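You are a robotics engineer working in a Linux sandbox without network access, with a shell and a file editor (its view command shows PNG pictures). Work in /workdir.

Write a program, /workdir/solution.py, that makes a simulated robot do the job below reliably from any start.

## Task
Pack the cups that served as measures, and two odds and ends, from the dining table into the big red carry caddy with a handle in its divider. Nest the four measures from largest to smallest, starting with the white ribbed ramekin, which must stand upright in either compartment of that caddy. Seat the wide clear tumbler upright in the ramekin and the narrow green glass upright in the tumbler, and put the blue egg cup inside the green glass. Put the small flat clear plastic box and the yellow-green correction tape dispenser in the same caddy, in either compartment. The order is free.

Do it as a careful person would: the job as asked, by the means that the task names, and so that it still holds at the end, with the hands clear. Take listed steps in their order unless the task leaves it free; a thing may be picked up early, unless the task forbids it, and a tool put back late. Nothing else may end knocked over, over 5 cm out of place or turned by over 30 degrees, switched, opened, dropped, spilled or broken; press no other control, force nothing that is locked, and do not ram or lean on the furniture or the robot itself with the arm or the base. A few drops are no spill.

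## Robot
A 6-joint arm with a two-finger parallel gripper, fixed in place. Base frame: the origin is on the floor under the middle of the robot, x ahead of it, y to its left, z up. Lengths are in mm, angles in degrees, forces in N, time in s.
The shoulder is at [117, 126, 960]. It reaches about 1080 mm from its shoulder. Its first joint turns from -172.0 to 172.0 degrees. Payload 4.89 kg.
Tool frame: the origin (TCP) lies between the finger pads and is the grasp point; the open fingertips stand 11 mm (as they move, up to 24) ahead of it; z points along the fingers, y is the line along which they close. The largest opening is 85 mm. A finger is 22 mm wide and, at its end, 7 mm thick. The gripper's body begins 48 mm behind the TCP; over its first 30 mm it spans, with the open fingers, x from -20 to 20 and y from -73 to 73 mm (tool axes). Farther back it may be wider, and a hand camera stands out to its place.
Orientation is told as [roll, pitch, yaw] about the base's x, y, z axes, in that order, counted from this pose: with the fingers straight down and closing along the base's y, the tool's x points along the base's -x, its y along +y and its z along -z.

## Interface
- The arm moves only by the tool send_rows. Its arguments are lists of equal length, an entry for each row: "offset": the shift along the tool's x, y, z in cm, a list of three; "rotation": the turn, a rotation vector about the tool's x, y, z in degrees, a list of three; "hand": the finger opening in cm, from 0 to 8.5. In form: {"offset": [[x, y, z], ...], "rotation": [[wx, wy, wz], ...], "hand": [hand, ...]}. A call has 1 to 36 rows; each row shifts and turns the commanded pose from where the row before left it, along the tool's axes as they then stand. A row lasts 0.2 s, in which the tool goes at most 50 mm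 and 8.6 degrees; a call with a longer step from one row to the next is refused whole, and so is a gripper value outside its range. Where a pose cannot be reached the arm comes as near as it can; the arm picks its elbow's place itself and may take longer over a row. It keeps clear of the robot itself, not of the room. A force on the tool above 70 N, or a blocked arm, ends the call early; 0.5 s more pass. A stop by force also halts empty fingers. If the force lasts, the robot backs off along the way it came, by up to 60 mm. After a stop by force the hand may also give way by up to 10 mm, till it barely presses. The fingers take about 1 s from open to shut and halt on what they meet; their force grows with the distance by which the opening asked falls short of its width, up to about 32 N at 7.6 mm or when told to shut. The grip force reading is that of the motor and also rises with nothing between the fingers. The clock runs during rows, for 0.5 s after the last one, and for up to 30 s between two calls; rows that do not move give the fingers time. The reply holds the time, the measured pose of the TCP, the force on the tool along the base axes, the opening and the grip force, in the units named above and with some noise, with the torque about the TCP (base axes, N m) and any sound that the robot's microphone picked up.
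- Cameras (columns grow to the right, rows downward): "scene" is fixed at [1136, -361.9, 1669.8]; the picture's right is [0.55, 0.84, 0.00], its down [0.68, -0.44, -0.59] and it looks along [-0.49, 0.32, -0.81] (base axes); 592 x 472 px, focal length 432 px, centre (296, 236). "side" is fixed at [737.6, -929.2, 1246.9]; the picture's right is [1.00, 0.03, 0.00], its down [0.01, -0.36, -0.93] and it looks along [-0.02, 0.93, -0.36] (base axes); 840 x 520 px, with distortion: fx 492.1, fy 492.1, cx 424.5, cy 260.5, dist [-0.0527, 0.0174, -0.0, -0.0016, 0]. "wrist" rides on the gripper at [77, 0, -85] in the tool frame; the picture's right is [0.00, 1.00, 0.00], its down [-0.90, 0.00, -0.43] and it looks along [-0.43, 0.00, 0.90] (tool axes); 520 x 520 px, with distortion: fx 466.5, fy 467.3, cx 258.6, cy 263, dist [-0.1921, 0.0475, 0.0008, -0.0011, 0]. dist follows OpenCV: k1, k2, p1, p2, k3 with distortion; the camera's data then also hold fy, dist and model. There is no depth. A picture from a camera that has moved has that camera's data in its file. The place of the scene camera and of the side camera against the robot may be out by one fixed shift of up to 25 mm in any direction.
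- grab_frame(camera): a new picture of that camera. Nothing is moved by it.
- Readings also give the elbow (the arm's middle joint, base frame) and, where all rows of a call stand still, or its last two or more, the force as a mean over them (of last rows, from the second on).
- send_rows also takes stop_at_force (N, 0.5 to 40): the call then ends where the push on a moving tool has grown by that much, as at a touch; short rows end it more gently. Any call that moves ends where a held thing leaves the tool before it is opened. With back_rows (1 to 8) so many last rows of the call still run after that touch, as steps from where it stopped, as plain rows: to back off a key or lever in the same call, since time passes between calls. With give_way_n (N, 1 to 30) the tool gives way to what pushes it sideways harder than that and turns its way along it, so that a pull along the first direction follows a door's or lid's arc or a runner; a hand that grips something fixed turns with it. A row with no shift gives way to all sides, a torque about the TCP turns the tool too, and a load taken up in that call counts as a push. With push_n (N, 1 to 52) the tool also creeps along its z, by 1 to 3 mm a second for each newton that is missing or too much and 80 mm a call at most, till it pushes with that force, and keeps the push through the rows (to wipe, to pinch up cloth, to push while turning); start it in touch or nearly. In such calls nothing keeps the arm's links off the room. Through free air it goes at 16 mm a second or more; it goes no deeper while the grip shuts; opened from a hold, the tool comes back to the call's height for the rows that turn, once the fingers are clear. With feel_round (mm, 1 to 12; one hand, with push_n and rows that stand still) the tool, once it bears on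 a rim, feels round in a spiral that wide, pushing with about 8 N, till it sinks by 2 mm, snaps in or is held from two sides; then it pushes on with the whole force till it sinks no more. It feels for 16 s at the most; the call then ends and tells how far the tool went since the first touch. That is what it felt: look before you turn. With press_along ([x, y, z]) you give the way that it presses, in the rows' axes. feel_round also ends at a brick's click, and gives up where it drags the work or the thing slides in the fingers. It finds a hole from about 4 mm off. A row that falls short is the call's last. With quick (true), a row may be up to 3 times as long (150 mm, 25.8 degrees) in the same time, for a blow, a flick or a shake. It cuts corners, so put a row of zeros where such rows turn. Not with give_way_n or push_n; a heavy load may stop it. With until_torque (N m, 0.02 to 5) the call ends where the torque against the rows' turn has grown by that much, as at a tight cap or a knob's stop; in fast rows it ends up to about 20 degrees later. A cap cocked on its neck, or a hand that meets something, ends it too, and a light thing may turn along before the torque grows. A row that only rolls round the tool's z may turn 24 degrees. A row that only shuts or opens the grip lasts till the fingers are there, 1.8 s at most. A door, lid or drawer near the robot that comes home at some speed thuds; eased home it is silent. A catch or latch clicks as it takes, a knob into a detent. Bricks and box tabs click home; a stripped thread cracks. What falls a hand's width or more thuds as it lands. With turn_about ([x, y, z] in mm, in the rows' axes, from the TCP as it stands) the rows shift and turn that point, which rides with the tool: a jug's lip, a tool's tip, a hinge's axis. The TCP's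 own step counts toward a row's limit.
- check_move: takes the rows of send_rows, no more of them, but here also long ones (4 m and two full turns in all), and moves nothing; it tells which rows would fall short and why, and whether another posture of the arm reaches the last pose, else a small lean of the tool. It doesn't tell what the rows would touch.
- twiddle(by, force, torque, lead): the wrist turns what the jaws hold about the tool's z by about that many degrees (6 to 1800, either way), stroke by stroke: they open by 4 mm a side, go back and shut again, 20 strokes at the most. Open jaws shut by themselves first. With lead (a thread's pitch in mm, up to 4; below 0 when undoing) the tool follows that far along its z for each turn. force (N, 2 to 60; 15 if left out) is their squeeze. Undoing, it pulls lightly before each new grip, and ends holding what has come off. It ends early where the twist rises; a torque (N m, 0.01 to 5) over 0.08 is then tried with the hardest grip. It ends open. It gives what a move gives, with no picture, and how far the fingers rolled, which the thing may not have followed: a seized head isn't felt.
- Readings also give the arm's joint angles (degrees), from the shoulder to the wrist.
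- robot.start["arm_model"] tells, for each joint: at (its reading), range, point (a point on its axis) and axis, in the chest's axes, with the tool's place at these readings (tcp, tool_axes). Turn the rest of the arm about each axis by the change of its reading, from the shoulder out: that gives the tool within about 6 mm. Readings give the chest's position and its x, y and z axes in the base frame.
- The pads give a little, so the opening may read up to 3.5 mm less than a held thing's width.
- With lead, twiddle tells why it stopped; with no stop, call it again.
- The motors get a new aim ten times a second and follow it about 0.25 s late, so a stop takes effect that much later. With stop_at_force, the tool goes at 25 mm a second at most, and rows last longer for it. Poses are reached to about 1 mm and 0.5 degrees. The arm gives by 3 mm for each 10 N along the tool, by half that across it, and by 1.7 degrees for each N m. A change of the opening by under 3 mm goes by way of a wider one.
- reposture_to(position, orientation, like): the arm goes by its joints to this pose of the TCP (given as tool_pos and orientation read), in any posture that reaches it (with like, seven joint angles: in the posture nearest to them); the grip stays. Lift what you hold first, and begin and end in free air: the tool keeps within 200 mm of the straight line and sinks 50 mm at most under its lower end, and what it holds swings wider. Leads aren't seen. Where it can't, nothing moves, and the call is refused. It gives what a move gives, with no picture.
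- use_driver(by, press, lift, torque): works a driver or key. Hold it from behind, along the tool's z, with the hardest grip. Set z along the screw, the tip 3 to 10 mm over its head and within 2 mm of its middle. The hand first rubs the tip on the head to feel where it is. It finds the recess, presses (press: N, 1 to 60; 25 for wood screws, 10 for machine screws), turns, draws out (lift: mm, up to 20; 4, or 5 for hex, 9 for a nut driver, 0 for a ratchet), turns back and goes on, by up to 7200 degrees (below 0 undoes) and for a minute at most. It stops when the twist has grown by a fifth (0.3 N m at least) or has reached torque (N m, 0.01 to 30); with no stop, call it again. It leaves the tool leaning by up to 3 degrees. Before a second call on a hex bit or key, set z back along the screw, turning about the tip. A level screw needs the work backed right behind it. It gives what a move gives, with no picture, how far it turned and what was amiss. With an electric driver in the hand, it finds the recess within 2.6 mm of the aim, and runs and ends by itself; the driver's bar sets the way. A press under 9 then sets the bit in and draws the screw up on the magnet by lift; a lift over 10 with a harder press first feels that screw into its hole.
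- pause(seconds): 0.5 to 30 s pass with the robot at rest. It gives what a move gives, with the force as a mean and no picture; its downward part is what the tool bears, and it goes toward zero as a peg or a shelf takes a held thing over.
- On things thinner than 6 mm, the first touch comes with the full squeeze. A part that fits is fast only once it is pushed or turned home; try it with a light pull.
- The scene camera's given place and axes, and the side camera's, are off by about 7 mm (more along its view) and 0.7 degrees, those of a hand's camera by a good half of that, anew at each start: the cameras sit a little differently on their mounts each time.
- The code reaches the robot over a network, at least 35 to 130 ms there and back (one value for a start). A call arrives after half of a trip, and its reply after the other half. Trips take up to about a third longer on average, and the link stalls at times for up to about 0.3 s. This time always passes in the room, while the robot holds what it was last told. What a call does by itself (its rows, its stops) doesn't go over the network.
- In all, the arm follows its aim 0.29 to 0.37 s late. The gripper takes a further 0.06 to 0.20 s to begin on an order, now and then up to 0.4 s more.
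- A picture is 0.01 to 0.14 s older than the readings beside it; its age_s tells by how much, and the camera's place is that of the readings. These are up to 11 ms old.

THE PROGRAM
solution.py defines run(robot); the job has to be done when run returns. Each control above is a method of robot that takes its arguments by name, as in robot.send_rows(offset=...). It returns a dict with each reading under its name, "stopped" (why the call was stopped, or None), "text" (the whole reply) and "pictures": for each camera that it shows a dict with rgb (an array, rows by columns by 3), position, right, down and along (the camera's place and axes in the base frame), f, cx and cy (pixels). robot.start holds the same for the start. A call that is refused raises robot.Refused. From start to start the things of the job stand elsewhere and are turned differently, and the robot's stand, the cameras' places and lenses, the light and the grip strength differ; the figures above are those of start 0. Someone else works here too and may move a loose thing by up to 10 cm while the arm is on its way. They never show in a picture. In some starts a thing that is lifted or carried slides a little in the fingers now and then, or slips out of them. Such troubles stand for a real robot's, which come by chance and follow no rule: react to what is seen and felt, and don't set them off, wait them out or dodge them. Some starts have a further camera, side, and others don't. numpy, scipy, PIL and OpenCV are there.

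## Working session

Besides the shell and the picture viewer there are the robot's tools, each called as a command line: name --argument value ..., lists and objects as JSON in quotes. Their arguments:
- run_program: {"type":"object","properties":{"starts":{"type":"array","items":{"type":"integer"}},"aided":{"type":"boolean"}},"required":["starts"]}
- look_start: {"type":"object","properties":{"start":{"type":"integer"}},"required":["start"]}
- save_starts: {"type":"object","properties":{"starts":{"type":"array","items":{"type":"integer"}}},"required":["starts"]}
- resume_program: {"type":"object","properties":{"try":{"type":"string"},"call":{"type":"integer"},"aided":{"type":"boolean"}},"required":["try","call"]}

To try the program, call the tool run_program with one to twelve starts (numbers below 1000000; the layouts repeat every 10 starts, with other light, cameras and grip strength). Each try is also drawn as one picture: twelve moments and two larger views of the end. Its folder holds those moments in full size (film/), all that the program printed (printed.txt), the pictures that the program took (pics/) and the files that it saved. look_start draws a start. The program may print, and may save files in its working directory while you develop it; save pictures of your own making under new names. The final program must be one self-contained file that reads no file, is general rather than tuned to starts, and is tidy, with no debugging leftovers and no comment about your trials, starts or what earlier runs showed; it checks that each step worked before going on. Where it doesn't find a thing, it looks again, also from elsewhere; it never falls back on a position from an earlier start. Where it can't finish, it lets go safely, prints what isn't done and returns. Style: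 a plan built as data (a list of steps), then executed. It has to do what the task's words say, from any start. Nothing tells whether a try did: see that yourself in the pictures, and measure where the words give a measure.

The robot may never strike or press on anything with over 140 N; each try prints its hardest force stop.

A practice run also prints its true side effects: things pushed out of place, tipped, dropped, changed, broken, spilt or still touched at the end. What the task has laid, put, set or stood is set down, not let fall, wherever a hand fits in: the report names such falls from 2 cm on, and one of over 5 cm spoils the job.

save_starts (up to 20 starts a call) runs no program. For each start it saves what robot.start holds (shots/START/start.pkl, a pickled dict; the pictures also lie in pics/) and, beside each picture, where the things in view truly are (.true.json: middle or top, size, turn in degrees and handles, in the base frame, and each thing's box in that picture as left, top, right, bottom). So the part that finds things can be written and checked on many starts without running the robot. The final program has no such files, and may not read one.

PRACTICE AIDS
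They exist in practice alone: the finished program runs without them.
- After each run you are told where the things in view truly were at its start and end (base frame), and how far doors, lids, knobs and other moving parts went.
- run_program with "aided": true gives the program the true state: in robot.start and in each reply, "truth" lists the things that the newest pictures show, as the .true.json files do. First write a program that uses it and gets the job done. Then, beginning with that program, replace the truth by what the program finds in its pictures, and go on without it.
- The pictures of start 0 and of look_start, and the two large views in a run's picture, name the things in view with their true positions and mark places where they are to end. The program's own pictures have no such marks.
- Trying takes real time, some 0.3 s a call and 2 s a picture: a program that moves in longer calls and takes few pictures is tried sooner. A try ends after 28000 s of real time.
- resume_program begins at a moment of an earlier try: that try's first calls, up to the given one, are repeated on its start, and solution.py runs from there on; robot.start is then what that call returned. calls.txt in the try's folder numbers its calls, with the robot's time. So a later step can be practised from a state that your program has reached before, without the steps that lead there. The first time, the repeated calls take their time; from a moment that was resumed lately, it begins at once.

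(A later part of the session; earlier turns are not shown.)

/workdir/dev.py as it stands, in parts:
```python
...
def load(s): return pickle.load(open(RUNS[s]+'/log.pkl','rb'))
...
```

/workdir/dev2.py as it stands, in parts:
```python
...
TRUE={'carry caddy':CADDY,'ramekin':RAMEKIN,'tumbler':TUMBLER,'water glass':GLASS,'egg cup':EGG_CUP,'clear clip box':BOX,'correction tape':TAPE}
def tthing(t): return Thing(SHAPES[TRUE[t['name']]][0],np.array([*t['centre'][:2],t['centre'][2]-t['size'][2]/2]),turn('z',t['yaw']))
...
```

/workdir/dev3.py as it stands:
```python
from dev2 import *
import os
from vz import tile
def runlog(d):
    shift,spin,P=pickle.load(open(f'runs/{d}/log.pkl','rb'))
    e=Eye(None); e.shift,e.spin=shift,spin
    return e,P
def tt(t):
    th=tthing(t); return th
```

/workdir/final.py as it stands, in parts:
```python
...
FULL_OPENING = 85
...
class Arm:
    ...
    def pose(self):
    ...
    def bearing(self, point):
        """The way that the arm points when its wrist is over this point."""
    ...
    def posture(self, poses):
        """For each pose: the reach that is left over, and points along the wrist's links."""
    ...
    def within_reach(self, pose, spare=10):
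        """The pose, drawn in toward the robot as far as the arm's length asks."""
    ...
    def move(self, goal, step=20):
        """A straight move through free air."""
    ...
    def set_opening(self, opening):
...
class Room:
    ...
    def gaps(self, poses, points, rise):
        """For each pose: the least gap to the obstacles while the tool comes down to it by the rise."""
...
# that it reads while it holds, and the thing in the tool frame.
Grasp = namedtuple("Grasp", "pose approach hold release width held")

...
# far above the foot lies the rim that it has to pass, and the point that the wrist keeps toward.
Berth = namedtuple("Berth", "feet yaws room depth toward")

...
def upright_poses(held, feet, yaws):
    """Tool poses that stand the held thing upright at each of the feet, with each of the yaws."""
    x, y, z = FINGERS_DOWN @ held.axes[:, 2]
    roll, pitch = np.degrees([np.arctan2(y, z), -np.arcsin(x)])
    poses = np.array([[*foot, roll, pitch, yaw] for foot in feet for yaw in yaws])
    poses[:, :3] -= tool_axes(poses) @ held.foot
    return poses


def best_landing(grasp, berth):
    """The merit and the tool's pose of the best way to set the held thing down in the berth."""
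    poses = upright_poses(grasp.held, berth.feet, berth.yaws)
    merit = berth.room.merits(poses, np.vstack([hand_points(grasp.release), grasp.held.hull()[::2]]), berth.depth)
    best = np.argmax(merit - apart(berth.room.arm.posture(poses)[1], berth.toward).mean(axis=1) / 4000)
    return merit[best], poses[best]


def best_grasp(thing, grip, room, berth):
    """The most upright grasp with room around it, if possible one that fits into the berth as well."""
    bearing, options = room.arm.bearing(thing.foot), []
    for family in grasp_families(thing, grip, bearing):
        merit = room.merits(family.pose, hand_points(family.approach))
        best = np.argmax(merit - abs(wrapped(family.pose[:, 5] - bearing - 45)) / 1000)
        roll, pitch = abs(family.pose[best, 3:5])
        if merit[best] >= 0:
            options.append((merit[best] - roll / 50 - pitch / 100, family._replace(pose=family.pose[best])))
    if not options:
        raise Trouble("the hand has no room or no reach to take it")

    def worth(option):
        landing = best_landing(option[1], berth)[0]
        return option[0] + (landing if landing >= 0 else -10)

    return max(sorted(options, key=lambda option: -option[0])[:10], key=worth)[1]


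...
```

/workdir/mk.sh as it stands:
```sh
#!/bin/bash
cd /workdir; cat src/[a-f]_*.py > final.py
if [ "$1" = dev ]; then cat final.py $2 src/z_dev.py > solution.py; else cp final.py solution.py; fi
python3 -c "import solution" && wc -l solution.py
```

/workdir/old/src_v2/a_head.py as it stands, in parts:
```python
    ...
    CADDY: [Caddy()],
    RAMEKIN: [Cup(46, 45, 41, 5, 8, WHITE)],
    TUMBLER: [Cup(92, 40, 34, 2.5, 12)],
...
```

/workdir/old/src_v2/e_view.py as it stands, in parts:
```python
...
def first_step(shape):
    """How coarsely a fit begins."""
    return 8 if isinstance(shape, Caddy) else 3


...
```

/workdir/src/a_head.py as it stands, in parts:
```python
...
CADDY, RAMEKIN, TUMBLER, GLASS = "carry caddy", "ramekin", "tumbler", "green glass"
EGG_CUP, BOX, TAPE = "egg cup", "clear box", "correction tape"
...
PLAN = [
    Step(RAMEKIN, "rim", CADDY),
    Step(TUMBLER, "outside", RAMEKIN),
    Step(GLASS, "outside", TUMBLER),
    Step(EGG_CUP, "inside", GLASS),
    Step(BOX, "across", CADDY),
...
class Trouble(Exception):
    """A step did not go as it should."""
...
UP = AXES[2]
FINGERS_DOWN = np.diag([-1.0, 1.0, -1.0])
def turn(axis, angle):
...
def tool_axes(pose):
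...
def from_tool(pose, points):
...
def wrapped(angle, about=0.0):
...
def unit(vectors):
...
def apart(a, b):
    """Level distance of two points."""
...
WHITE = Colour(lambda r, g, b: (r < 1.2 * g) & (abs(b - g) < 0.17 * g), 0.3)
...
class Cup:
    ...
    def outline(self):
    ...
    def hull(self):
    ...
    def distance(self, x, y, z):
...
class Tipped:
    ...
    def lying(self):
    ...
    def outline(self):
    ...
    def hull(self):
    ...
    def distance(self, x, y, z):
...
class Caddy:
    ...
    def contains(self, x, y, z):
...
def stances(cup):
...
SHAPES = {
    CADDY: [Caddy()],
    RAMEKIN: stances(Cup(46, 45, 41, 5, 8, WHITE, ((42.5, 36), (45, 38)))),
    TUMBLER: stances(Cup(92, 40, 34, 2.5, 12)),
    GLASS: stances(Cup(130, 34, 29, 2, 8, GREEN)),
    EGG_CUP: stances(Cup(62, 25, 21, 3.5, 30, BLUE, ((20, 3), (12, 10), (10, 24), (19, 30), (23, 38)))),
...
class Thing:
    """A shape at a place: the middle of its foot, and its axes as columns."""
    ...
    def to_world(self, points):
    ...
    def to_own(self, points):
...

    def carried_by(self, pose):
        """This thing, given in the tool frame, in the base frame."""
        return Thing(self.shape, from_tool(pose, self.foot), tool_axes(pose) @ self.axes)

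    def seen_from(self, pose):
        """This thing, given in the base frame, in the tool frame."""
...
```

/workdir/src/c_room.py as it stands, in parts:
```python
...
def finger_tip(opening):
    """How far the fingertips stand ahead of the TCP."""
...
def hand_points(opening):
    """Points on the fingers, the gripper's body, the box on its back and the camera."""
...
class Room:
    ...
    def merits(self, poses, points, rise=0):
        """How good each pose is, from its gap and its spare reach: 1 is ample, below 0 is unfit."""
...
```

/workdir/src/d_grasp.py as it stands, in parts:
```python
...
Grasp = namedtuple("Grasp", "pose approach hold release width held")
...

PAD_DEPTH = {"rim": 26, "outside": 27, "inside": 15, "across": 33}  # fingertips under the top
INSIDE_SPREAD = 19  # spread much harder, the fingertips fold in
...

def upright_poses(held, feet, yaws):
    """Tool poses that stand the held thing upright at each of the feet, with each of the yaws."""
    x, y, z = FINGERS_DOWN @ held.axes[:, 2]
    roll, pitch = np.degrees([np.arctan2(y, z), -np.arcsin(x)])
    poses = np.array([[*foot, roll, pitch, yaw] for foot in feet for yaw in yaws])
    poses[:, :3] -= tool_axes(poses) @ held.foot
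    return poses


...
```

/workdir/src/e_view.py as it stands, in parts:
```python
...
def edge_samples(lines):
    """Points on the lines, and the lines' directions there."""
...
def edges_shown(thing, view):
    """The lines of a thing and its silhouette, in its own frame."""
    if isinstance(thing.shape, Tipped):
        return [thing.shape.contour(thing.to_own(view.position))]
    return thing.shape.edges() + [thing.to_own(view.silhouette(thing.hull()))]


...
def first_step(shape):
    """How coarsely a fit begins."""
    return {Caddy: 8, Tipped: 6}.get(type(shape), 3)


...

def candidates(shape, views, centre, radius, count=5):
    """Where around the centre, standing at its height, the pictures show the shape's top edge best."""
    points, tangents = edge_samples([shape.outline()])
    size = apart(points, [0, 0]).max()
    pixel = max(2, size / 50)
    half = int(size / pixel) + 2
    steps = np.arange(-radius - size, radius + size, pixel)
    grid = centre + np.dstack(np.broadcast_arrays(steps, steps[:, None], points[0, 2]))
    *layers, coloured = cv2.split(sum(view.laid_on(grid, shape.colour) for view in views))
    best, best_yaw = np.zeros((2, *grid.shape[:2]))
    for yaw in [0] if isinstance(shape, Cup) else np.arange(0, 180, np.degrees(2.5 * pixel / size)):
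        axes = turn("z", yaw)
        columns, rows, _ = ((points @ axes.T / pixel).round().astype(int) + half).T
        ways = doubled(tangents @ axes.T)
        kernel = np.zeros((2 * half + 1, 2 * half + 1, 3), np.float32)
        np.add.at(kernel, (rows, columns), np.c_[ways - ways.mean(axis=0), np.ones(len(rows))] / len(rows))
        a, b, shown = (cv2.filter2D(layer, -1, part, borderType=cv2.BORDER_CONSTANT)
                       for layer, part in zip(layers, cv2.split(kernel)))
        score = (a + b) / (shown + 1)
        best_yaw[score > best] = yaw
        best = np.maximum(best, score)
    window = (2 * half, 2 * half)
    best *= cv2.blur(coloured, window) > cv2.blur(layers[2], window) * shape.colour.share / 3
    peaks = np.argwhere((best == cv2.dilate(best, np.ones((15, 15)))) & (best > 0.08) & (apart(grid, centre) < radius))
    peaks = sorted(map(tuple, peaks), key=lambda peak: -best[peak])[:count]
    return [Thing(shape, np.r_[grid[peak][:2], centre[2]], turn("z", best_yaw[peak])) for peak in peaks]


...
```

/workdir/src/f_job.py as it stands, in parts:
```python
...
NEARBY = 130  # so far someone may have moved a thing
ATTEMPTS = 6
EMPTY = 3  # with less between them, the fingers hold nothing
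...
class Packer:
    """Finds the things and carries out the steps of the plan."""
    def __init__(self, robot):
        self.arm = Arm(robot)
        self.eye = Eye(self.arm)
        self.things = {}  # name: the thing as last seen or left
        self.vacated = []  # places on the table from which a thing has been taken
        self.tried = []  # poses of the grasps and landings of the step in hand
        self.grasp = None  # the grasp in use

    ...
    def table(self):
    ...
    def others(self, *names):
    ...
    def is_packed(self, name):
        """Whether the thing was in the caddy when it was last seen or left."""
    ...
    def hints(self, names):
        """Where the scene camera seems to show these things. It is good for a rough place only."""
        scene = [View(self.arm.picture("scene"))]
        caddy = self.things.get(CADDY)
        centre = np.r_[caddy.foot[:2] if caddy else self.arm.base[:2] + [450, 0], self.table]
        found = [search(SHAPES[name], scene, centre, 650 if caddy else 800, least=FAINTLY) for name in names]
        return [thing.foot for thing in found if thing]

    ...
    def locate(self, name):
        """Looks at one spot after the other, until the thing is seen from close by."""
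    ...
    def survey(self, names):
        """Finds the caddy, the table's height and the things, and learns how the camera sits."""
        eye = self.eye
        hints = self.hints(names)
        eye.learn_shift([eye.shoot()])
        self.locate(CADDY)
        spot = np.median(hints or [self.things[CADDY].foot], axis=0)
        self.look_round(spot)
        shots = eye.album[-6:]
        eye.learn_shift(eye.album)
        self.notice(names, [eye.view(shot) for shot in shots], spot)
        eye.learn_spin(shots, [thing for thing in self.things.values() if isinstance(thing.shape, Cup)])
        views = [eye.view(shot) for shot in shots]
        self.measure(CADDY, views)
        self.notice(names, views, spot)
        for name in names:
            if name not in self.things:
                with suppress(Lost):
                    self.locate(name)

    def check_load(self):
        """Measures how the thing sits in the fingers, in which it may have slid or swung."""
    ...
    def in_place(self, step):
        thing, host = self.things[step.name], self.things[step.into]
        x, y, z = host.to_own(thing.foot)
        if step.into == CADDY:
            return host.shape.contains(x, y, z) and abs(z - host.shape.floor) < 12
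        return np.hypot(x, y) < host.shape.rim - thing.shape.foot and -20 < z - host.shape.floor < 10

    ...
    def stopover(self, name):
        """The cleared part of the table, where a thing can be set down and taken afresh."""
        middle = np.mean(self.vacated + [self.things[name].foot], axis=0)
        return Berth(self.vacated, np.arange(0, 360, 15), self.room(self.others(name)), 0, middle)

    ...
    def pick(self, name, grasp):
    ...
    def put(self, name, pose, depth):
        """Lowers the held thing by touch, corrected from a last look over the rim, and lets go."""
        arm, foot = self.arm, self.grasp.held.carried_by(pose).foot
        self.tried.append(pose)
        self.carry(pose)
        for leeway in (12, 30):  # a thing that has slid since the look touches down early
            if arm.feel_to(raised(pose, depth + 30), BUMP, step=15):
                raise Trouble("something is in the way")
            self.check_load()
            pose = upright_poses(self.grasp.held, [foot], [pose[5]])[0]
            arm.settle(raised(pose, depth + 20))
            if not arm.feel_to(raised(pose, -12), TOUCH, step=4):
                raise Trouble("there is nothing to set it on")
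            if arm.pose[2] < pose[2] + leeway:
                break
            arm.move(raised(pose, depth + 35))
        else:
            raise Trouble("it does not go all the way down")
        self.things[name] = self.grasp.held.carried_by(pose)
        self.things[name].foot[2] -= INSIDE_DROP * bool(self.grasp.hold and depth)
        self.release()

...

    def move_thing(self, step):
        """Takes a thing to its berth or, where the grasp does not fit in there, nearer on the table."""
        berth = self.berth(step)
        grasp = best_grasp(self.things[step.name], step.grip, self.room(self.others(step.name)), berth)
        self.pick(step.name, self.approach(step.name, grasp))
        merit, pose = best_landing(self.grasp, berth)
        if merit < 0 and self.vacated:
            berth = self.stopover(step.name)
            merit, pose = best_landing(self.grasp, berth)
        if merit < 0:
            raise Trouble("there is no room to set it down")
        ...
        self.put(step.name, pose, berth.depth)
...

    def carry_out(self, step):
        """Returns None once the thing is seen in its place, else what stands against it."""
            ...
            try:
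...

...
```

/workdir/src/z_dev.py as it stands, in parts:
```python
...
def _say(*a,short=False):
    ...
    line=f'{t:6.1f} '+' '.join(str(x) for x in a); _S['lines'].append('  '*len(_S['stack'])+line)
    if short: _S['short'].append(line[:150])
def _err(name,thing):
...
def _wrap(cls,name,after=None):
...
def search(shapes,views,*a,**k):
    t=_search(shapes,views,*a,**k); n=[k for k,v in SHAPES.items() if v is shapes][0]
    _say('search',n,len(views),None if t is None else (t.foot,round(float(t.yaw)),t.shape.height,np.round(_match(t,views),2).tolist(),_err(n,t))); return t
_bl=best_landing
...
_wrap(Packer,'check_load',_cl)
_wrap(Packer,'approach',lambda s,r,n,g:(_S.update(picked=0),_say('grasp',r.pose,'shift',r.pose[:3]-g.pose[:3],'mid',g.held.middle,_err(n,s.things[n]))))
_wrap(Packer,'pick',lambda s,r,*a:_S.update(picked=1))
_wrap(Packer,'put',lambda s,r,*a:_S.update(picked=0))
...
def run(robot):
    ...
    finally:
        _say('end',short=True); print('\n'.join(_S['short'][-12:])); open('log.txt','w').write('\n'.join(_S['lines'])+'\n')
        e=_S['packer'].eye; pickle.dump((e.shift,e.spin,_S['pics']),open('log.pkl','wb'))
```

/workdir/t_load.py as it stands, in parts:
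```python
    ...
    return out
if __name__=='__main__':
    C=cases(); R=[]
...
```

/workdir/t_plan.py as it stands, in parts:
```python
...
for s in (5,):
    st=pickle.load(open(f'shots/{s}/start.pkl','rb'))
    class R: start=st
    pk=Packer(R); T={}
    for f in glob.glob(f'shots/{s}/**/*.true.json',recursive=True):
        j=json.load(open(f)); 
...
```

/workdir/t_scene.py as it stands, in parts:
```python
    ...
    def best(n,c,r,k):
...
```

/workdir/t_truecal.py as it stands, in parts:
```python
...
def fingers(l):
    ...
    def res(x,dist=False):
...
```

View /workdir/v1.png

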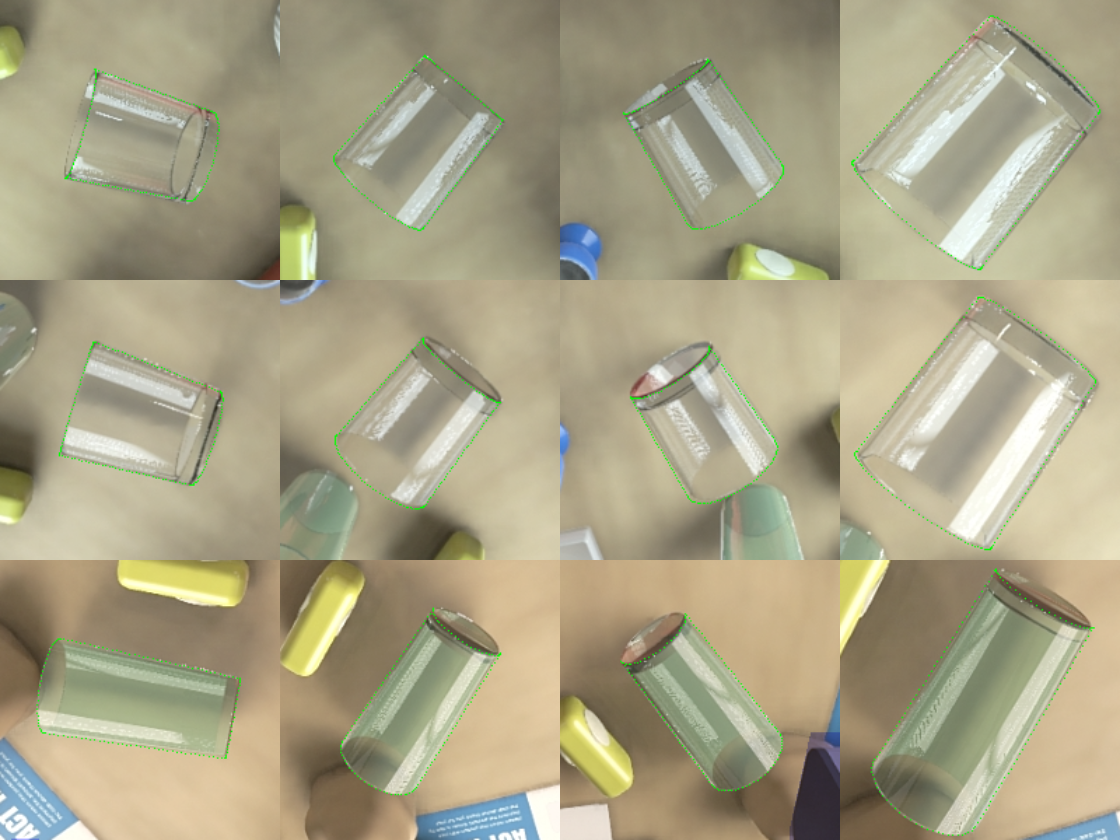

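```bash
cd /workdir && python3 - <<'E'
p='src/a_head.py'; s=open(p).read()
s=s.replace("    RAMEKIN: stances(Cup(46, 45, 41, 5, 8, WHITE, ((42.5, 36), (45, 38)))),","    RAMEKIN: [Cup(46, 45, 41, 5, 8, WHITE)],")
s=s.replace('''    def carried_by(self, pose):''','''    def holding(self, thing):
        """A thing that is given in this one's frame, in the base frame."""
        return Thing(thing.shape, self.to_world(thing.foot), self.axes @ thing.axes)

    def carried_by(self, pose):''')
open(p,'w').write(s)

p='src/e_view.py'; s=open(p).read()
s=s.replace("    return {Caddy: 8, Tipped: 6}.get(type(shape), 3)","    return 8 if isinstance(shape, Caddy) else 3")
s=s.replace("def candidates(shape, views, centre, radius, count=5):","def candidates(shape, views, centre, radius):")
s=s.replace("key=lambda peak: -best[peak])[:count]","key=lambda peak: -best[peak])[:20 if isinstance(shape, Tipped) else 5]")
open(p,'w').write(s)

p='src/d_grasp.py'; s=open(p).read()
old=s[s.index("PAD_DEPTH = "):s.index("def upright_poses")]
new='''PAD_DEPTH = {"rim": 26, "outside": 27, "inside": 15, "across": 33, "mouth": 19}  # fingertips past the top
INSIDE_SPREAD = 19  # spread much harder, the fingertips fold in


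def grasp_families(thing, grip, bearing):
    """Ways to take a thing. The poses of one family all hold it alike."""
    shape, top = thing.shape, thing.foot + thing.shape.height * UP
    yaws = bearing + np.arange(-150, 151, 15)

    def family(angles, anchors, approach, hold, release, width):
        poses = np.c_[np.broadcast_to(anchors, (len(angles), 3)), angles]
        axes = tool_axes(poses)
        poses[:, :3] -= axes[:, :, 2] * (finger_tip(width) - PAD_DEPTH[grip])
        hand = np.vstack([hand_points(approach), hand_points(width)])
        lowest = (axes[:, 2] @ hand.T).min(axis=1) + poses[:, 2]
        poses[:, 2] += np.maximum(thing.foot[2] + 5 - lowest, 0)
        held = Thing(shape, thing.foot, turn("z", poses[0, 5])).seen_from(poses[0])
        if grip == "across":  # the closing pads turn a block flat against them
            middle, axes = held.middle * [1, 0, 1], tool_axes([0, 0, 0, 0, poses[0, 4], 0]).T
            held = Thing(shape, middle - axes[:, 2] * shape.height / 2, axes)
        if grip == "mouth":
            held = thing.holding(shape.lying()).seen_from(poses[0])
        return Grasp(poses, approach, hold, release, width, held)

    def around(angles, anchor, cup):
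        width = 2 * cup.rim - 1
        return family(angles, anchor, min(width + 25, FULL_OPENING), 0, min(width + 12, FULL_OPENING), width)

    if grip == "rim":
        across = turn("z", yaws)[:, :, 1] * (shape.rim - shape.wall / 2)
        return [family([(side * shape.flare, pitch, yaw) for yaw in yaws], top - side * across, 30, 0, 20, shape.wall + 1)
                for side in (1, -1) for pitch in (0, -5, -10)]
    if grip == "outside":
        return [around([(0, pitch, yaw) for yaw in yaws], top, shape) for pitch in range(0, -41, -5)]
    if grip == "inside":
        return [family([(0, 0, yaw) for yaw in yaws], top, 3, INSIDE_SPREAD, 3, INSIDE_SPREAD)]
    if grip == "mouth":  # leaning over from beyond it, so that the hand leans the other way once the cup stands
        anchor = thing.holding(shape.lying()).to_world([0, 0, shape.cup.height - 10])
        return [around([(0, side * shape.way * lean, thing.yaw + 90 - 90 * side)], anchor, shape.cup)
                for side in (1, -1) for lean in range(20, 61, 5)]
    families = []
    for flip, pitch, roll in product((0, 180), range(-40, 41, 5), range(-36, 37, 6)):
        room = 20 + shape.height * np.sin(np.radians(abs(roll)))
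        angles = [(roll, pitch, thing.yaw + flip)]
        anchor = top - (UP + tool_axes([0, 0, 0, *angles[0]])[:, 2]) * shape.height / 2
        families.append(family(angles, anchor, min(shape.width + room, FULL_OPENING), 0, shape.width + 12, shape.width))
    return families


'''
s=s.replace(old,new); open(p,'w').write(s)
E
grep -n "table" src/c_room.py src/d_grasp.py; cat > t_feas.py <<'E'
from dev3 import *
import json
rng=np.random.default_rng(0); res={}
def layout(s):
    st=pickle.load(open(f'shots/{s}/start.pkl','rb'))
    class R: start=st
    pk=Packer(R); T={}
    for f in glob.glob(f'shots/{s}/**/*.true.json',recursive=True):
        j=json.load(open(f)); 
        for t in (j if isinstance(j,list) else j['things']):
            if t['name'] in TRUE: T[TRUE[t['name']]]=tthing(t)
    T[CADDY].foot[2]=770; pk.things=T
    return pk
if __name__=='__main__':
  for s in range(10):
    pk=layout(s); T=pk.things
    for step in PLAN[:4]:
        th=T.pop(step.name); pk.vacated.append(th.foot)
        if step.name==RAMEKIN: continue
        k=0
        while k<12:
            L=Thing(SHAPES[step.name][1],np.r_[th.foot[:2]+rng.normal(0,70,2),770],turn('z',rng.uniform(0,360)))
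            pts=L.to_world(edge_samples([L.shape.outline()])[0])
            if min(o.distance(pts).min() for o in T.values())<0 or pk.things[CADDY].shape.contains(*T[CADDY].to_own(L.foot)): continue
            k+=1; room=pk.room(list(T.values()))
            fam=grasp_families(L,'mouth',0); ok=[round(abs(f.pose[0,4])) for f in fam if room.merits(f.pose,hand_points(f.approach))[0]>=0]
            res.setdefault(step.name,[]).append(max(ok or [0]))
  for n,r in res.items(): r=np.array(r); print(n,{a:round((r>=a).mean(),2) for a in (20,30,35,40,45)})
  pk=layout(0)
  for n in (TUMBLER,GLASS,EGG_CUP):
    L=Thing(SHAPES[n][1],np.r_[700,-300,770.],turn('z',0))
    for f in grasp_families(L,'mouth',0)[::2]:
        out=[]
        for y in (0,45,90,135,-90):
            p=upright_poses(f.held,[L.foot],[y+pk.arm.bearing(L.foot)]); sp,j=pk.arm.posture(p); out.append(f'{j[0,:,2].min()-770:4.0f}')
        print(n[:5],'pitch',f.pose[0,4].round(),'land',p[0,3:5].round(),'hand',round(from_tool(p[0],hand_points(f.release))[:,2].min()-770),'joints',*out,'| grasp joints',round(pk.arm.posture(f.pose)[1][0,:,2].min()-770))
E
python3 t_feas.py
```

```text
tumbler {20: np.float64(0.66), 30: np.float64(0.57), 35: np.float64(0.53), 40: np.float64(0.48), 45: np.float64(0.42)}
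green glass {20: np.float64(0.38), 30: np.float64(0.36), 35: np.float64(0.33), 40: np.float64(0.28), 45: np.float64(0.24)}
egg cup {20: np.float64(0.91), 30: np.float64(0.87), 35: np.float64(0.79), 40: np.float64(0.74), 45: np.float64(0.67)}
tumbl pitch 20.0 land [  0. -66.] hand 32 joints   86  103  177  177  177 | grasp joints 261
tumbl pitch 30.0 land [  0. -56.] hand 51 joints  130  153  213  213  213 | grasp joints 244
tumbl pitch 40.0 land [  0. -46.] hand 63 joints  173  196  245  245  245 | grasp joints 220
tumbl pitch 50.0 land [  0. -36.] hand 62 joints  213  233  272  272  272 | grasp joints 191
tumbl pitch 60.0 land [  0. -26.] hand 62 joints  250  265  294  294  294 | grasp joints 157
tumbl pitch -25.0 land [-0. 61.] hand 64 joints  196  196  196  128  196 | grasp joints 253
tumbl pitch -35.0 land [-0. 51.] hand 63 joints  230  230  230  174  230 | grasp joints 233
tumbl pitch -45.0 land [-0. 41.] hand 62 joints  260  260  260  215  260 | grasp joints 206
tumbl pitch -55.0 land [-0. 31.] hand 62 joints  284  284  284  250  284 | grasp joints 175
green pitch 20.0 land [  0. -68.] hand 69 joints  118  135  211  211  211 | grasp joints 259
green pitch 30.0 land [  0. -58.] hand 88 joints  163  186  248  248  248 | grasp joints 241
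green pitch 40.0 land [  0. -48.] hand 102 joints  207  231  281  281  281 | grasp joints 217
green pitch 50.0 land [  0. -38.] hand 101 joints  248  269  310  310  310 | grasp joints 188
green pitch 60.0 land [  0. -28.] hand 101 joints  286  302  332  332  332 | grasp joints 154
green pitch -25.0 land [-0. 63.] hand 103 joints  230  230  230  160  230 | grasp joints 251
green pitch -35.0 land [-0. 53.] hand 102 joints  265  265  265  208  265 | grasp joints 230
green pitch -45.0 land [-0. 43.] hand 101 joints  296  296  296  250  296 | grasp joints 203
green pitch -55.0 land [-0. 33.] hand 101 joints  322  322  322  286  322 | grasp joints 171
egg c pitch 20.0 land [  0. -66.] hand 5 joints   59   77  150  150  150 | grasp joints 256
egg c pitch 30.0 land [  0. -56.] hand 25 joints  104  128  188  188  188 | grasp joints 238
egg c pitch 40.0 land [  0. -46.] hand 33 joints  148  172  221  221  221 | grasp joints 214
egg c pitch 50.0 land [  0. -36.] hand 32 joints  190  210  249  249  249 | grasp joints 182
egg c pitch 60.0 land [  0. -26.] hand 32 joints  226  242  271  271  271 | grasp joints 146
egg c pitch -25.0 land [-0. 61.] hand 35 joints  169  169  169  102  169 | grasp joints 248
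egg c pitch -35.0 land [-0. 51.] hand 33 joints  205  205  205  150  205 | grasp joints 227
egg c pitch -45.0 land [-0. 41.] hand 32 joints  235  235  235  191  235 | grasp joints 199
egg c pitch -55.0 land [-0. 31.] hand 32 joints  261  261  261  227  261 | grasp joints 169
```

```bash
cd /workdir && cat > src/d_grasp.py <<'E'
# ---------------------------------------------------------------- grasps

# Where the tool goes, its openings to come in with, to hold with and to let go with, the width
# that it reads while it holds, and the thing in the tool frame.
Grasp = namedtuple("Grasp", "pose approach hold release width held")

# Where a thing may be set down: the feet and yaws to choose from, the room around them, how far
# above the foot lies the rim that it has to pass, and the point that the wrist keeps toward.
Berth = namedtuple("Berth", "feet yaws room depth toward")

ALL_ROUND = np.arange(-150, 151, 15)
INSIDE_SPREAD = 19  # spread much harder, the fingertips fold in


def family(thing, angles, anchors, depth, openings):
    """Poses that all hold the thing alike, with the fingertips that deep past the anchors."""
    approach, _, _, width = openings
    poses = np.c_[np.broadcast_to(anchors, (len(angles), 3)), angles]
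    axes = tool_axes(poses)
    poses[:, :3] -= axes[:, :, 2] * (finger_tip(width) - depth)
    hand = np.vstack([hand_points(approach), hand_points(width)])
    lowest = (axes[:, 2] @ hand.T).min(axis=1) + poses[:, 2]
    poses[:, 2] += np.maximum(thing.foot[2] + 5 - lowest, 0)
    if isinstance(thing.shape, Cup):
        thing = replace(thing, axes=turn("z", poses[0, 5]))
    return Grasp(poses, *openings, thing.seen_from(poses[0]))


def around(width, room=25):
    """The openings for a thing that is held between the fingers."""
    return min(width + room, FULL_OPENING), 0, min(width + 12, FULL_OPENING), width


def by_rim(thing, bearing):
    """A wide cup is pinched by its wall."""
    cup, yaws = thing.shape, bearing + ALL_ROUND
    across = turn("z", yaws)[:, :, 1] * (cup.rim - cup.wall / 2)
    for side, pitch in product((1, -1), (0, -5, -10)):
        angles = [(side * cup.flare, pitch, yaw) for yaw in yaws]
        yield family(thing, angles, thing.top - side * across, 26, (30, 0, 20, cup.wall + 1))


def from_outside(thing, bearing):
    """A narrower cup is held around its top."""
    for pitch in range(0, -41, -5):
        angles = [(0, pitch, yaw) for yaw in bearing + ALL_ROUND]
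        yield family(thing, angles, thing.top, 27, around(2 * thing.shape.rim - 1))


def from_inside(thing, bearing):
    """A cup that leaves no room for fingers around it is held by spreading them in it."""
    angles = [(0, 0, yaw) for yaw in bearing + ALL_ROUND]
    yield family(thing, angles, thing.top, 15, (3, INSIDE_SPREAD, 3, INSIDE_SPREAD))


def by_sides(thing, bearing):
    """A block is held across its width. The closing pads turn it flat against them."""
    block = thing.shape
    for flip, pitch, roll in product((0, 180), range(-40, 41, 5), range(-36, 37, 6)):
        openings = around(block.width, 20 + block.height * np.sin(np.radians(abs(roll))))
        grasp = family(thing, [(roll, pitch, thing.yaw + flip)], thing.middle, 33 - block.height / 2, openings)
        axes = tool_axes([0, 0, 0, 0, pitch, 0]).T
        yield grasp._replace(held=Thing(block, grasp.held.middle * [1, 0, 1] - axes[:, 2] * block.height / 2, axes))


def by_mouth(thing, bearing):
    """A tipped cup is taken from beyond its mouth, so that the hand can turn it upright."""
    cup = thing.holding(thing.shape.lying())
    anchor, openings = cup.to_world([0, 0, cup.shape.height - 10]), around(2 * cup.shape.rim - 1)
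    for (side, flip), lean in product(((1, 0), (-1, 180)), range(35, 61, 5)):
        grasp = family(thing, [(0, side * thing.shape.way * lean, thing.yaw + flip)], anchor, 19, openings)
        yield grasp._replace(held=cup.seen_from(grasp.pose[0]))


def by_body(thing, bearing):
    """A tipped cup is taken by its middle, to be laid down elsewhere."""
    cup = thing.holding(thing.shape.lying())
    anchor = cup.to_world([0, 0, (cup.shape.floor + cup.shape.height) / 2])
    openings = around(cup.shape.rim + cup.shape.foot)
    for flip, pitch, roll in product((0, 180), range(-30, 31, 5), range(-18, 19, 6)):
        yield family(thing, [(roll, pitch, thing.yaw + flip)], anchor, 10, openings)


GRIPS = {"rim": by_rim, "outside": from_outside, "inside": from_inside, "sides": by_sides,
         "mouth": by_mouth, "body": by_body}


def upright_poses(held, feet, yaws):
    """Tool poses that stand the held thing upright at each of the feet, with each of the yaws."""
    x, y, z = FINGERS_DOWN @ held.axes[:, 2]
    roll, pitch = np.degrees([np.arctan2(y, z), -np.arcsin(x)])
    own_yaw = held.carried_by(np.array([0, 0, 0, roll, pitch, 0])).yaw
    poses = np.array([[*foot, roll, pitch, yaw - own_yaw] for foot in feet for yaw in yaws])
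    poses[:, :3] -= tool_axes(poses) @ held.foot
    return poses


def best_landing(grasp, berth):
    """The merit and the tool's pose of the best way to set the held thing down in the berth."""
    poses = upright_poses(grasp.held, berth.feet, berth.yaws)
    merit = berth.room.merits(poses, np.vstack([hand_points(grasp.release), grasp.held.hull()[::2]]), berth.depth)
    best = np.argmax(merit - apart(berth.room.arm.posture(poses)[1], berth.toward).mean(axis=1) / 4000)
    return merit[best], poses[best]


def best_grasp(thing, grip, room, berth):
    """The most upright grasp with room around it, if possible one that fits into the berth as well."""
    bearing, options = room.arm.bearing(thing.foot), []
    for grasps in GRIPS[grip](thing, bearing):
        merit = room.merits(grasps.pose, hand_points(grasps.approach))
        best = np.argmax(merit - abs(wrapped(grasps.pose[:, 5] - bearing - 45)) / 1000)
        roll, pitch = abs(grasps.pose[best, 3:5])
        if merit[best] >= 0:
            options.append((merit[best] - roll / 50 - pitch / 100, grasps._replace(pose=grasps.pose[best])))

    def worth(option):
        landing = best_landing(option[1], berth)[0]
        return option[0] + (landing if landing >= 0 else -10)

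    return max(sorted(options, key=lambda option: -option[0])[:10], key=worth)[1] if options else None


E
python3 - <<'E'
p='src/a_head.py'; s=open(p).read()
s=s.replace('"across"','"sides"'); open(p,'w').write(s)
p='src/f_job.py'; s=open(p).read()
s=s.replace("ATTEMPTS = 6","ATTEMPTS = 8")
s=s.replace('''        self.things = {}  # name''','''        self.shapes = {name: shapes[:1] for name, shapes in SHAPES.items()}  # nothing has fallen over yet
        self.things = {}  # name''')
s=s.replace("search(SHAPES[name]","search(self.shapes[name]")
s=s.replace('''                with suppress(Lost):
                    self.locate(name)
''','''                with suppress(Lost):
                    self.locate(name)
        self.shapes = SHAPES
''')
s=s.replace('''        arm, foot = self.arm, self.grasp.held.carried_by(pose).foot
''','''        arm, goal = self.arm, self.grasp.held.carried_by(pose)
''')
s=s.replace("pose = upright_poses(self.grasp.held, [foot], [pose[5]])[0]","pose = upright_poses(self.grasp.held, [goal.foot], [goal.yaw])[0]")
s=s.replace("        return Berth(self.vacated, np.arange","        return Berth(self.vacated[:], np.arange")
old=s[s.index("    def move_thing(self, step):"):s.index("    def carry_out")]
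new='''    def ways(self, step):
        """Grips for a thing, each with the berth that it leads to. A tipped cup is first stood up."""
        shape = self.things[step.name].shape
        if not isinstance(shape, Tipped):
            return [(step.grip, self.berth(step))]
        stopover = self.stopover(step.name)
        mouth_near = self.arm.bearing(stopover.toward) + 90 + 90 * shape.way + np.array([-60, -45, -30, 30, 45, 60])
        return [("mouth", stopover), ("body", stopover._replace(yaws=mouth_near))] if self.vacated else []

    def move_thing(self, step):
        """Takes a thing to its berth or, where the grasp does not fit in there, nearer on the table."""
        name, thing, stopover = step.name, self.things[step.name], self.stopover(step.name)
        for grip, berth in self.ways(step):
            if grasp := best_grasp(thing, grip, self.room(self.others(name)), berth):
                break
        else:
            raise Trouble("the hand has no room or no reach to take it")
        grasp = self.approach(name, grasp)
        if grip == step.grip and not self.is_packed(name):
            self.vacated.append(thing.foot)
        self.pick(name, grasp)
        merit, pose = best_landing(self.grasp, berth)
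        if merit < 0 and stopover.feet:
            berth = stopover
            merit, pose = best_landing(self.grasp, berth)
        if merit < 0:
            raise Trouble("there is no room to set it down")
        self.put(name, pose, berth.depth)

'''
s=s.replace(old,new)
s=s.replace('''        if step.into == CADDY:
            return host.shape.contains''','''        if isinstance(thing.shape, Tipped):
            return False
        if step.into == CADDY:
            return host.shape.contains''')
open(p,'w').write(s)
p='src/z_dev.py'; s=open(p).read()
s=s.replace("if v is shapes][0]","if v[0] is shapes[0]][0]").replace("t.shape.height,np","type(t.shape).__name__,t.shape.height,np")
s=s.replace("_say('grasp',r.pose,","_say('grasp',r.pose,").replace("_wrap(Packer,'pick'","""_wrap(Packer,'ways',lambda s,r,st:len(r)!=1 and _say('tipped',st.name,s.things[st.name].foot,round(s.things[st.name].yaw),s.things[st.name].shape.way,_err(st.name,s.things[st.name]),short=True))
_wrap(Packer,'pick'""").replace("_S['short'][-12:]","_S['short'][-14:]").replace("line[:150]","line[:120]")
open(p,'w').write(s)
E
cat > src/y_drop.py <<'E'


# ================================================================ practice: let each cup fall once, then go on as usual
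_DROP = (TUMBLER, GLASS, EGG_CUP)
_pick = Packer.pick
def _dropping_pick(pk, name, grasp):
    _pick(pk, name, grasp); done = pk.__dict__.setdefault('dropped', set())
    if name in _DROP and name not in done:
        done.add(name); arm = pk.arm
        way = unit(np.r_[(np.mean(pk.vacated, axis=0) * .5 + pk.things[CADDY].foot * .1 + np.r_[pk.things[name].foot] * .4 - arm.pose[:3])[:2], 0])
        held = pk.grasp.held
        pose = arm.pose + np.r_[way * 20, 0, 50 * np.sign(-arm.pose[4] - 1), 0]
        pose[2] += pk.table + 50 - held.carried_by(pose).hull()[:, 2].min() + 60 * (name != EGG_CUP)
        pose[:2] += (held.carried_by(arm.pose).middle - held.carried_by(pose).middle)[:2] + 20 * way[:2]
        pose = arm.within_reach(pose)
        if pk.room(pk.others(name)).gaps(pose[None], np.vstack([hand_points(85), held.hull()]), 0)[0] > 15: arm.move(pose)
        arm.set_opening(pk.grasp.release); pk.grasp = None; arm.reading = arm.robot.pause(seconds=2)
        raise Trouble('practice drop')
Packer.pick = _dropping_pick
E
./mk.sh dev src/y_drop.py && cat > t_plan.py <<'E'
from t_feas import *
for s in (5,0):
    pk=layout(s); T=pk.things
    for step in PLAN:
      for k in range(2):
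        berth=pk.berth(step); th=T[step.name]
        g=best_grasp(th,step.grip,pk.room(pk.others(step.name)),berth); m,p=best_landing(g,berth); so=m<0
        if so: berth=pk.stopover(step.name); m,p=best_landing(g,berth)
        pk.vacated.append(th.foot); T[step.name]=g.held.carried_by(p)
        print('  ',step.name[:8].ljust(8),g.pose.round(),'->',p.round(),'rel',T[CADDY].to_own(T[step.name].foot).round(),f'm{m:.2f}')
        if not so: break
res={}
for s in range(10):
    pk=layout(s); T=pk.things
    for step in PLAN[:4]:
        th=T.pop(step.name); pk.vacated.append(th.foot)
        if step.name==RAMEKIN: continue
        k=0
        while k<4:
            L=Thing(SHAPES[step.name][1+k%2],np.r_[th.foot[:2]+rng.normal(0,70,2),770],turn('z',rng.uniform(0,360)))
            pts=L.to_world(edge_samples([L.shape.outline()])[0])
            if min(o.distance(pts).min() for o in T.values())<0 or pk.things[CADDY].shape.contains(*T[CADDY].to_own(L.foot)): continue
            k+=1; T[step.name]=L; seq=[]
            for it in range(3):
                for grip,berth in pk.ways(step):
                    if g:=best_grasp(T[step.name],grip,pk.room(pk.others(step.name)),berth): break
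                if not g: seq.append('none'); break
                m,p=best_landing(g,berth); seq.append(grip+('!' if m<0 else '')); T[step.name]=g.held.carried_by(p)
                if grip=='mouth': assert T[step.name].tilt<.1; break
            del T[step.name]; r=res.setdefault(step.name,{}); r[' '.join(seq)]=r.get(' '.join(seq),0)+1
print(res)
E
python3 t_plan.py
```

```text
1362 solution.py
   ramekin  [ 680. -271.  816.    5.    0.   13.] -> [753. -68. 818.   5.  -0.  80.] rel [-80. -61.   4.] m0.46
   tumbler  [ 812. -249.  848.    0.  -10.   17.] -> [711. -59. 860.   0. -10.  90.] rel [-80. -61.  12.] m1.00
   green gl [ 883. -381.  890.    0.  -10.  -18.] -> [712. -59. 914.   0. -10.  60.] rel [-80. -61.  24.] m1.00
   egg cup  [ 700. -370.  841.    0.    0.    5.] -> [711. -61. 908.   0.  -0. 250.] rel [-80. -61.  67.] m1.00
   clear bo [ 685. -488.  798.    0.  -10. -175.] -> [711.  58. 802.   0. -10. -90.] rel [-80.  58.   4.] m0.66
   correcti [ 986. -426.  802.    0.  -40.  -33.] -> [ 708. -368.  802.    0.  -40.  195.] rel [ -91. -370.    0.] m1.00
   correcti [ 702. -369.  805.    0.  -10. -165.] -> [831. -60. 809.   0. -10.  90.] rel [ 40. -58.   4.] m0.67
   ramekin  [ 631. -221.  816.    5.    0.   14.] -> [703. -18. 818.   5.  -0.  80.] rel [-80. -61.   4.] m0.46
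   tumbler  [ 762. -199.  848.    0.  -10.   18.] -> [661.  -9. 860.   0. -10.  90.] rel [-80. -61.  12.] m1.00
   green gl [ 940. -362.  891.    0.  -20.  -15.] -> [663.  -8. 915.   0. -20.  60.] rel [-80. -61.  24.] m1.00
   egg cup  [ 650. -320.  841.    0.    0.    5.] -> [661. -11. 908.   0.  -0. 250.] rel [-80. -61.  67.] m1.00
   clear bo [ 635. -437.  798.    0.  -10. -175.] -> [661. 108. 802.   0. -10. -90.] rel [-80.  58.   4.] m0.66
   correcti [ 807. -369.  805.    0.  -10.  -32.] -> [781. -10. 809.   0. -10.  90.] rel [ 40. -58.   4.] m0.67
{'tumbler': {'mouth': 18, 'body mouth': 13, 'body body mouth': 2, 'body body body': 5, 'none': 2}, 'green glass': {'body mouth': 16, 'none': 1, 'body body mouth': 9, 'body body body': 5, 'mouth': 9}, 'egg cup': {'mouth': 27, 'body mouth': 11, 'none': 1, 'body body body': 1}}
```

```bash
cd /workdir && python3 - <<'E'
p='src/d_grasp.py'; s=open(p).read()
old=s[s.index("def best_grasp"):]
new='''def fit_grasps(thing, grip, room):
    """The grasps that have room and reach, each with its merit, the roomiest and most upright first."""
    bearing, options = room.arm.bearing(thing.foot), []
    for grasps in GRIPS[grip](thing, bearing):
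        merit = room.merits(grasps.pose, hand_points(grasps.approach))
        best = np.argmax(merit - abs(wrapped(grasps.pose[:, 5] - bearing - 45)) / 1000)
        roll, pitch = abs(grasps.pose[best, 3:5])
        if merit[best] >= 0:
            options.append((merit[best] - roll / 50 - pitch / 100, grasps._replace(pose=grasps.pose[best])))
    return sorted(options, key=lambda option: -option[0])


def best_grasp(thing, grip, room, berth):
    """A good grasp, if possible one that fits into the berth as well, or None."""

    def worth(option):
        landing = best_landing(option[1], berth)[0]
        return option[0] + (landing if landing >= 0 else -10)

    options = fit_grasps(thing, grip, room)[:10]
    return max(options, key=worth)[1] if options else None


def handier(shape, berth):
    """The part of a berth in which a tipped cup can well be taken by its mouth, or None."""

    def handy(foot, yaw):
        return len(fit_grasps(Thing(shape, foot, turn("z", yaw)), "mouth", berth.room)) > 3

    parts = [berth._replace(feet=[foot], yaws=[yaw for yaw in berth.yaws if handy(foot, yaw)]) for foot in berth.feet]
    return max((part for part in parts if part.yaws), key=lambda part: len(part.yaws), default=None)


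'''
s=s.replace(old,new); open(p,'w').write(s)
p='src/f_job.py'; s=open(p).read()
old=s[s.index("    def ways(self, step):"):s.index("    def move_thing")]
new='''    def ways(self, step):
        """Grips for a thing, each with the berth that it leads to. A tipped cup is first stood up."""
        shape, stopover = self.things[step.name].shape, self.stopover(step.name)
        if not isinstance(shape, Tipped):
            yield step.grip, self.berth(step)
        elif stopover.feet:
            yield "mouth", stopover
            yield "body", handier(shape, stopover) or stopover

'''
s=s.replace(old,new); open(p,'w').write(s)
p='src/z_dev.py'; s=open(p).read()
s=s.replace("lambda s,r,st:len(r)!=1 and","lambda s,r,st:isinstance(s.things[st.name].shape,Tipped) and"); open(p,'w').write(s)
E
sed -i 's/^for s in (5,0):/for s in ():/' t_plan.py; time python3 t_plan.py; ./mk.sh dev src/y_drop.py
```

```text
{'tumbler': {'mouth': 18, 'body mouth': 20, 'none': 2}, 'green glass': {'body mouth': 30, 'none': 1, 'mouth': 9}, 'egg cup': {'mouth': 27, 'body mouth': 12, 'none': 1}}
1378 solution.py
real	3m45.216s
user	3m41.392s
sys	0m2.221s
```

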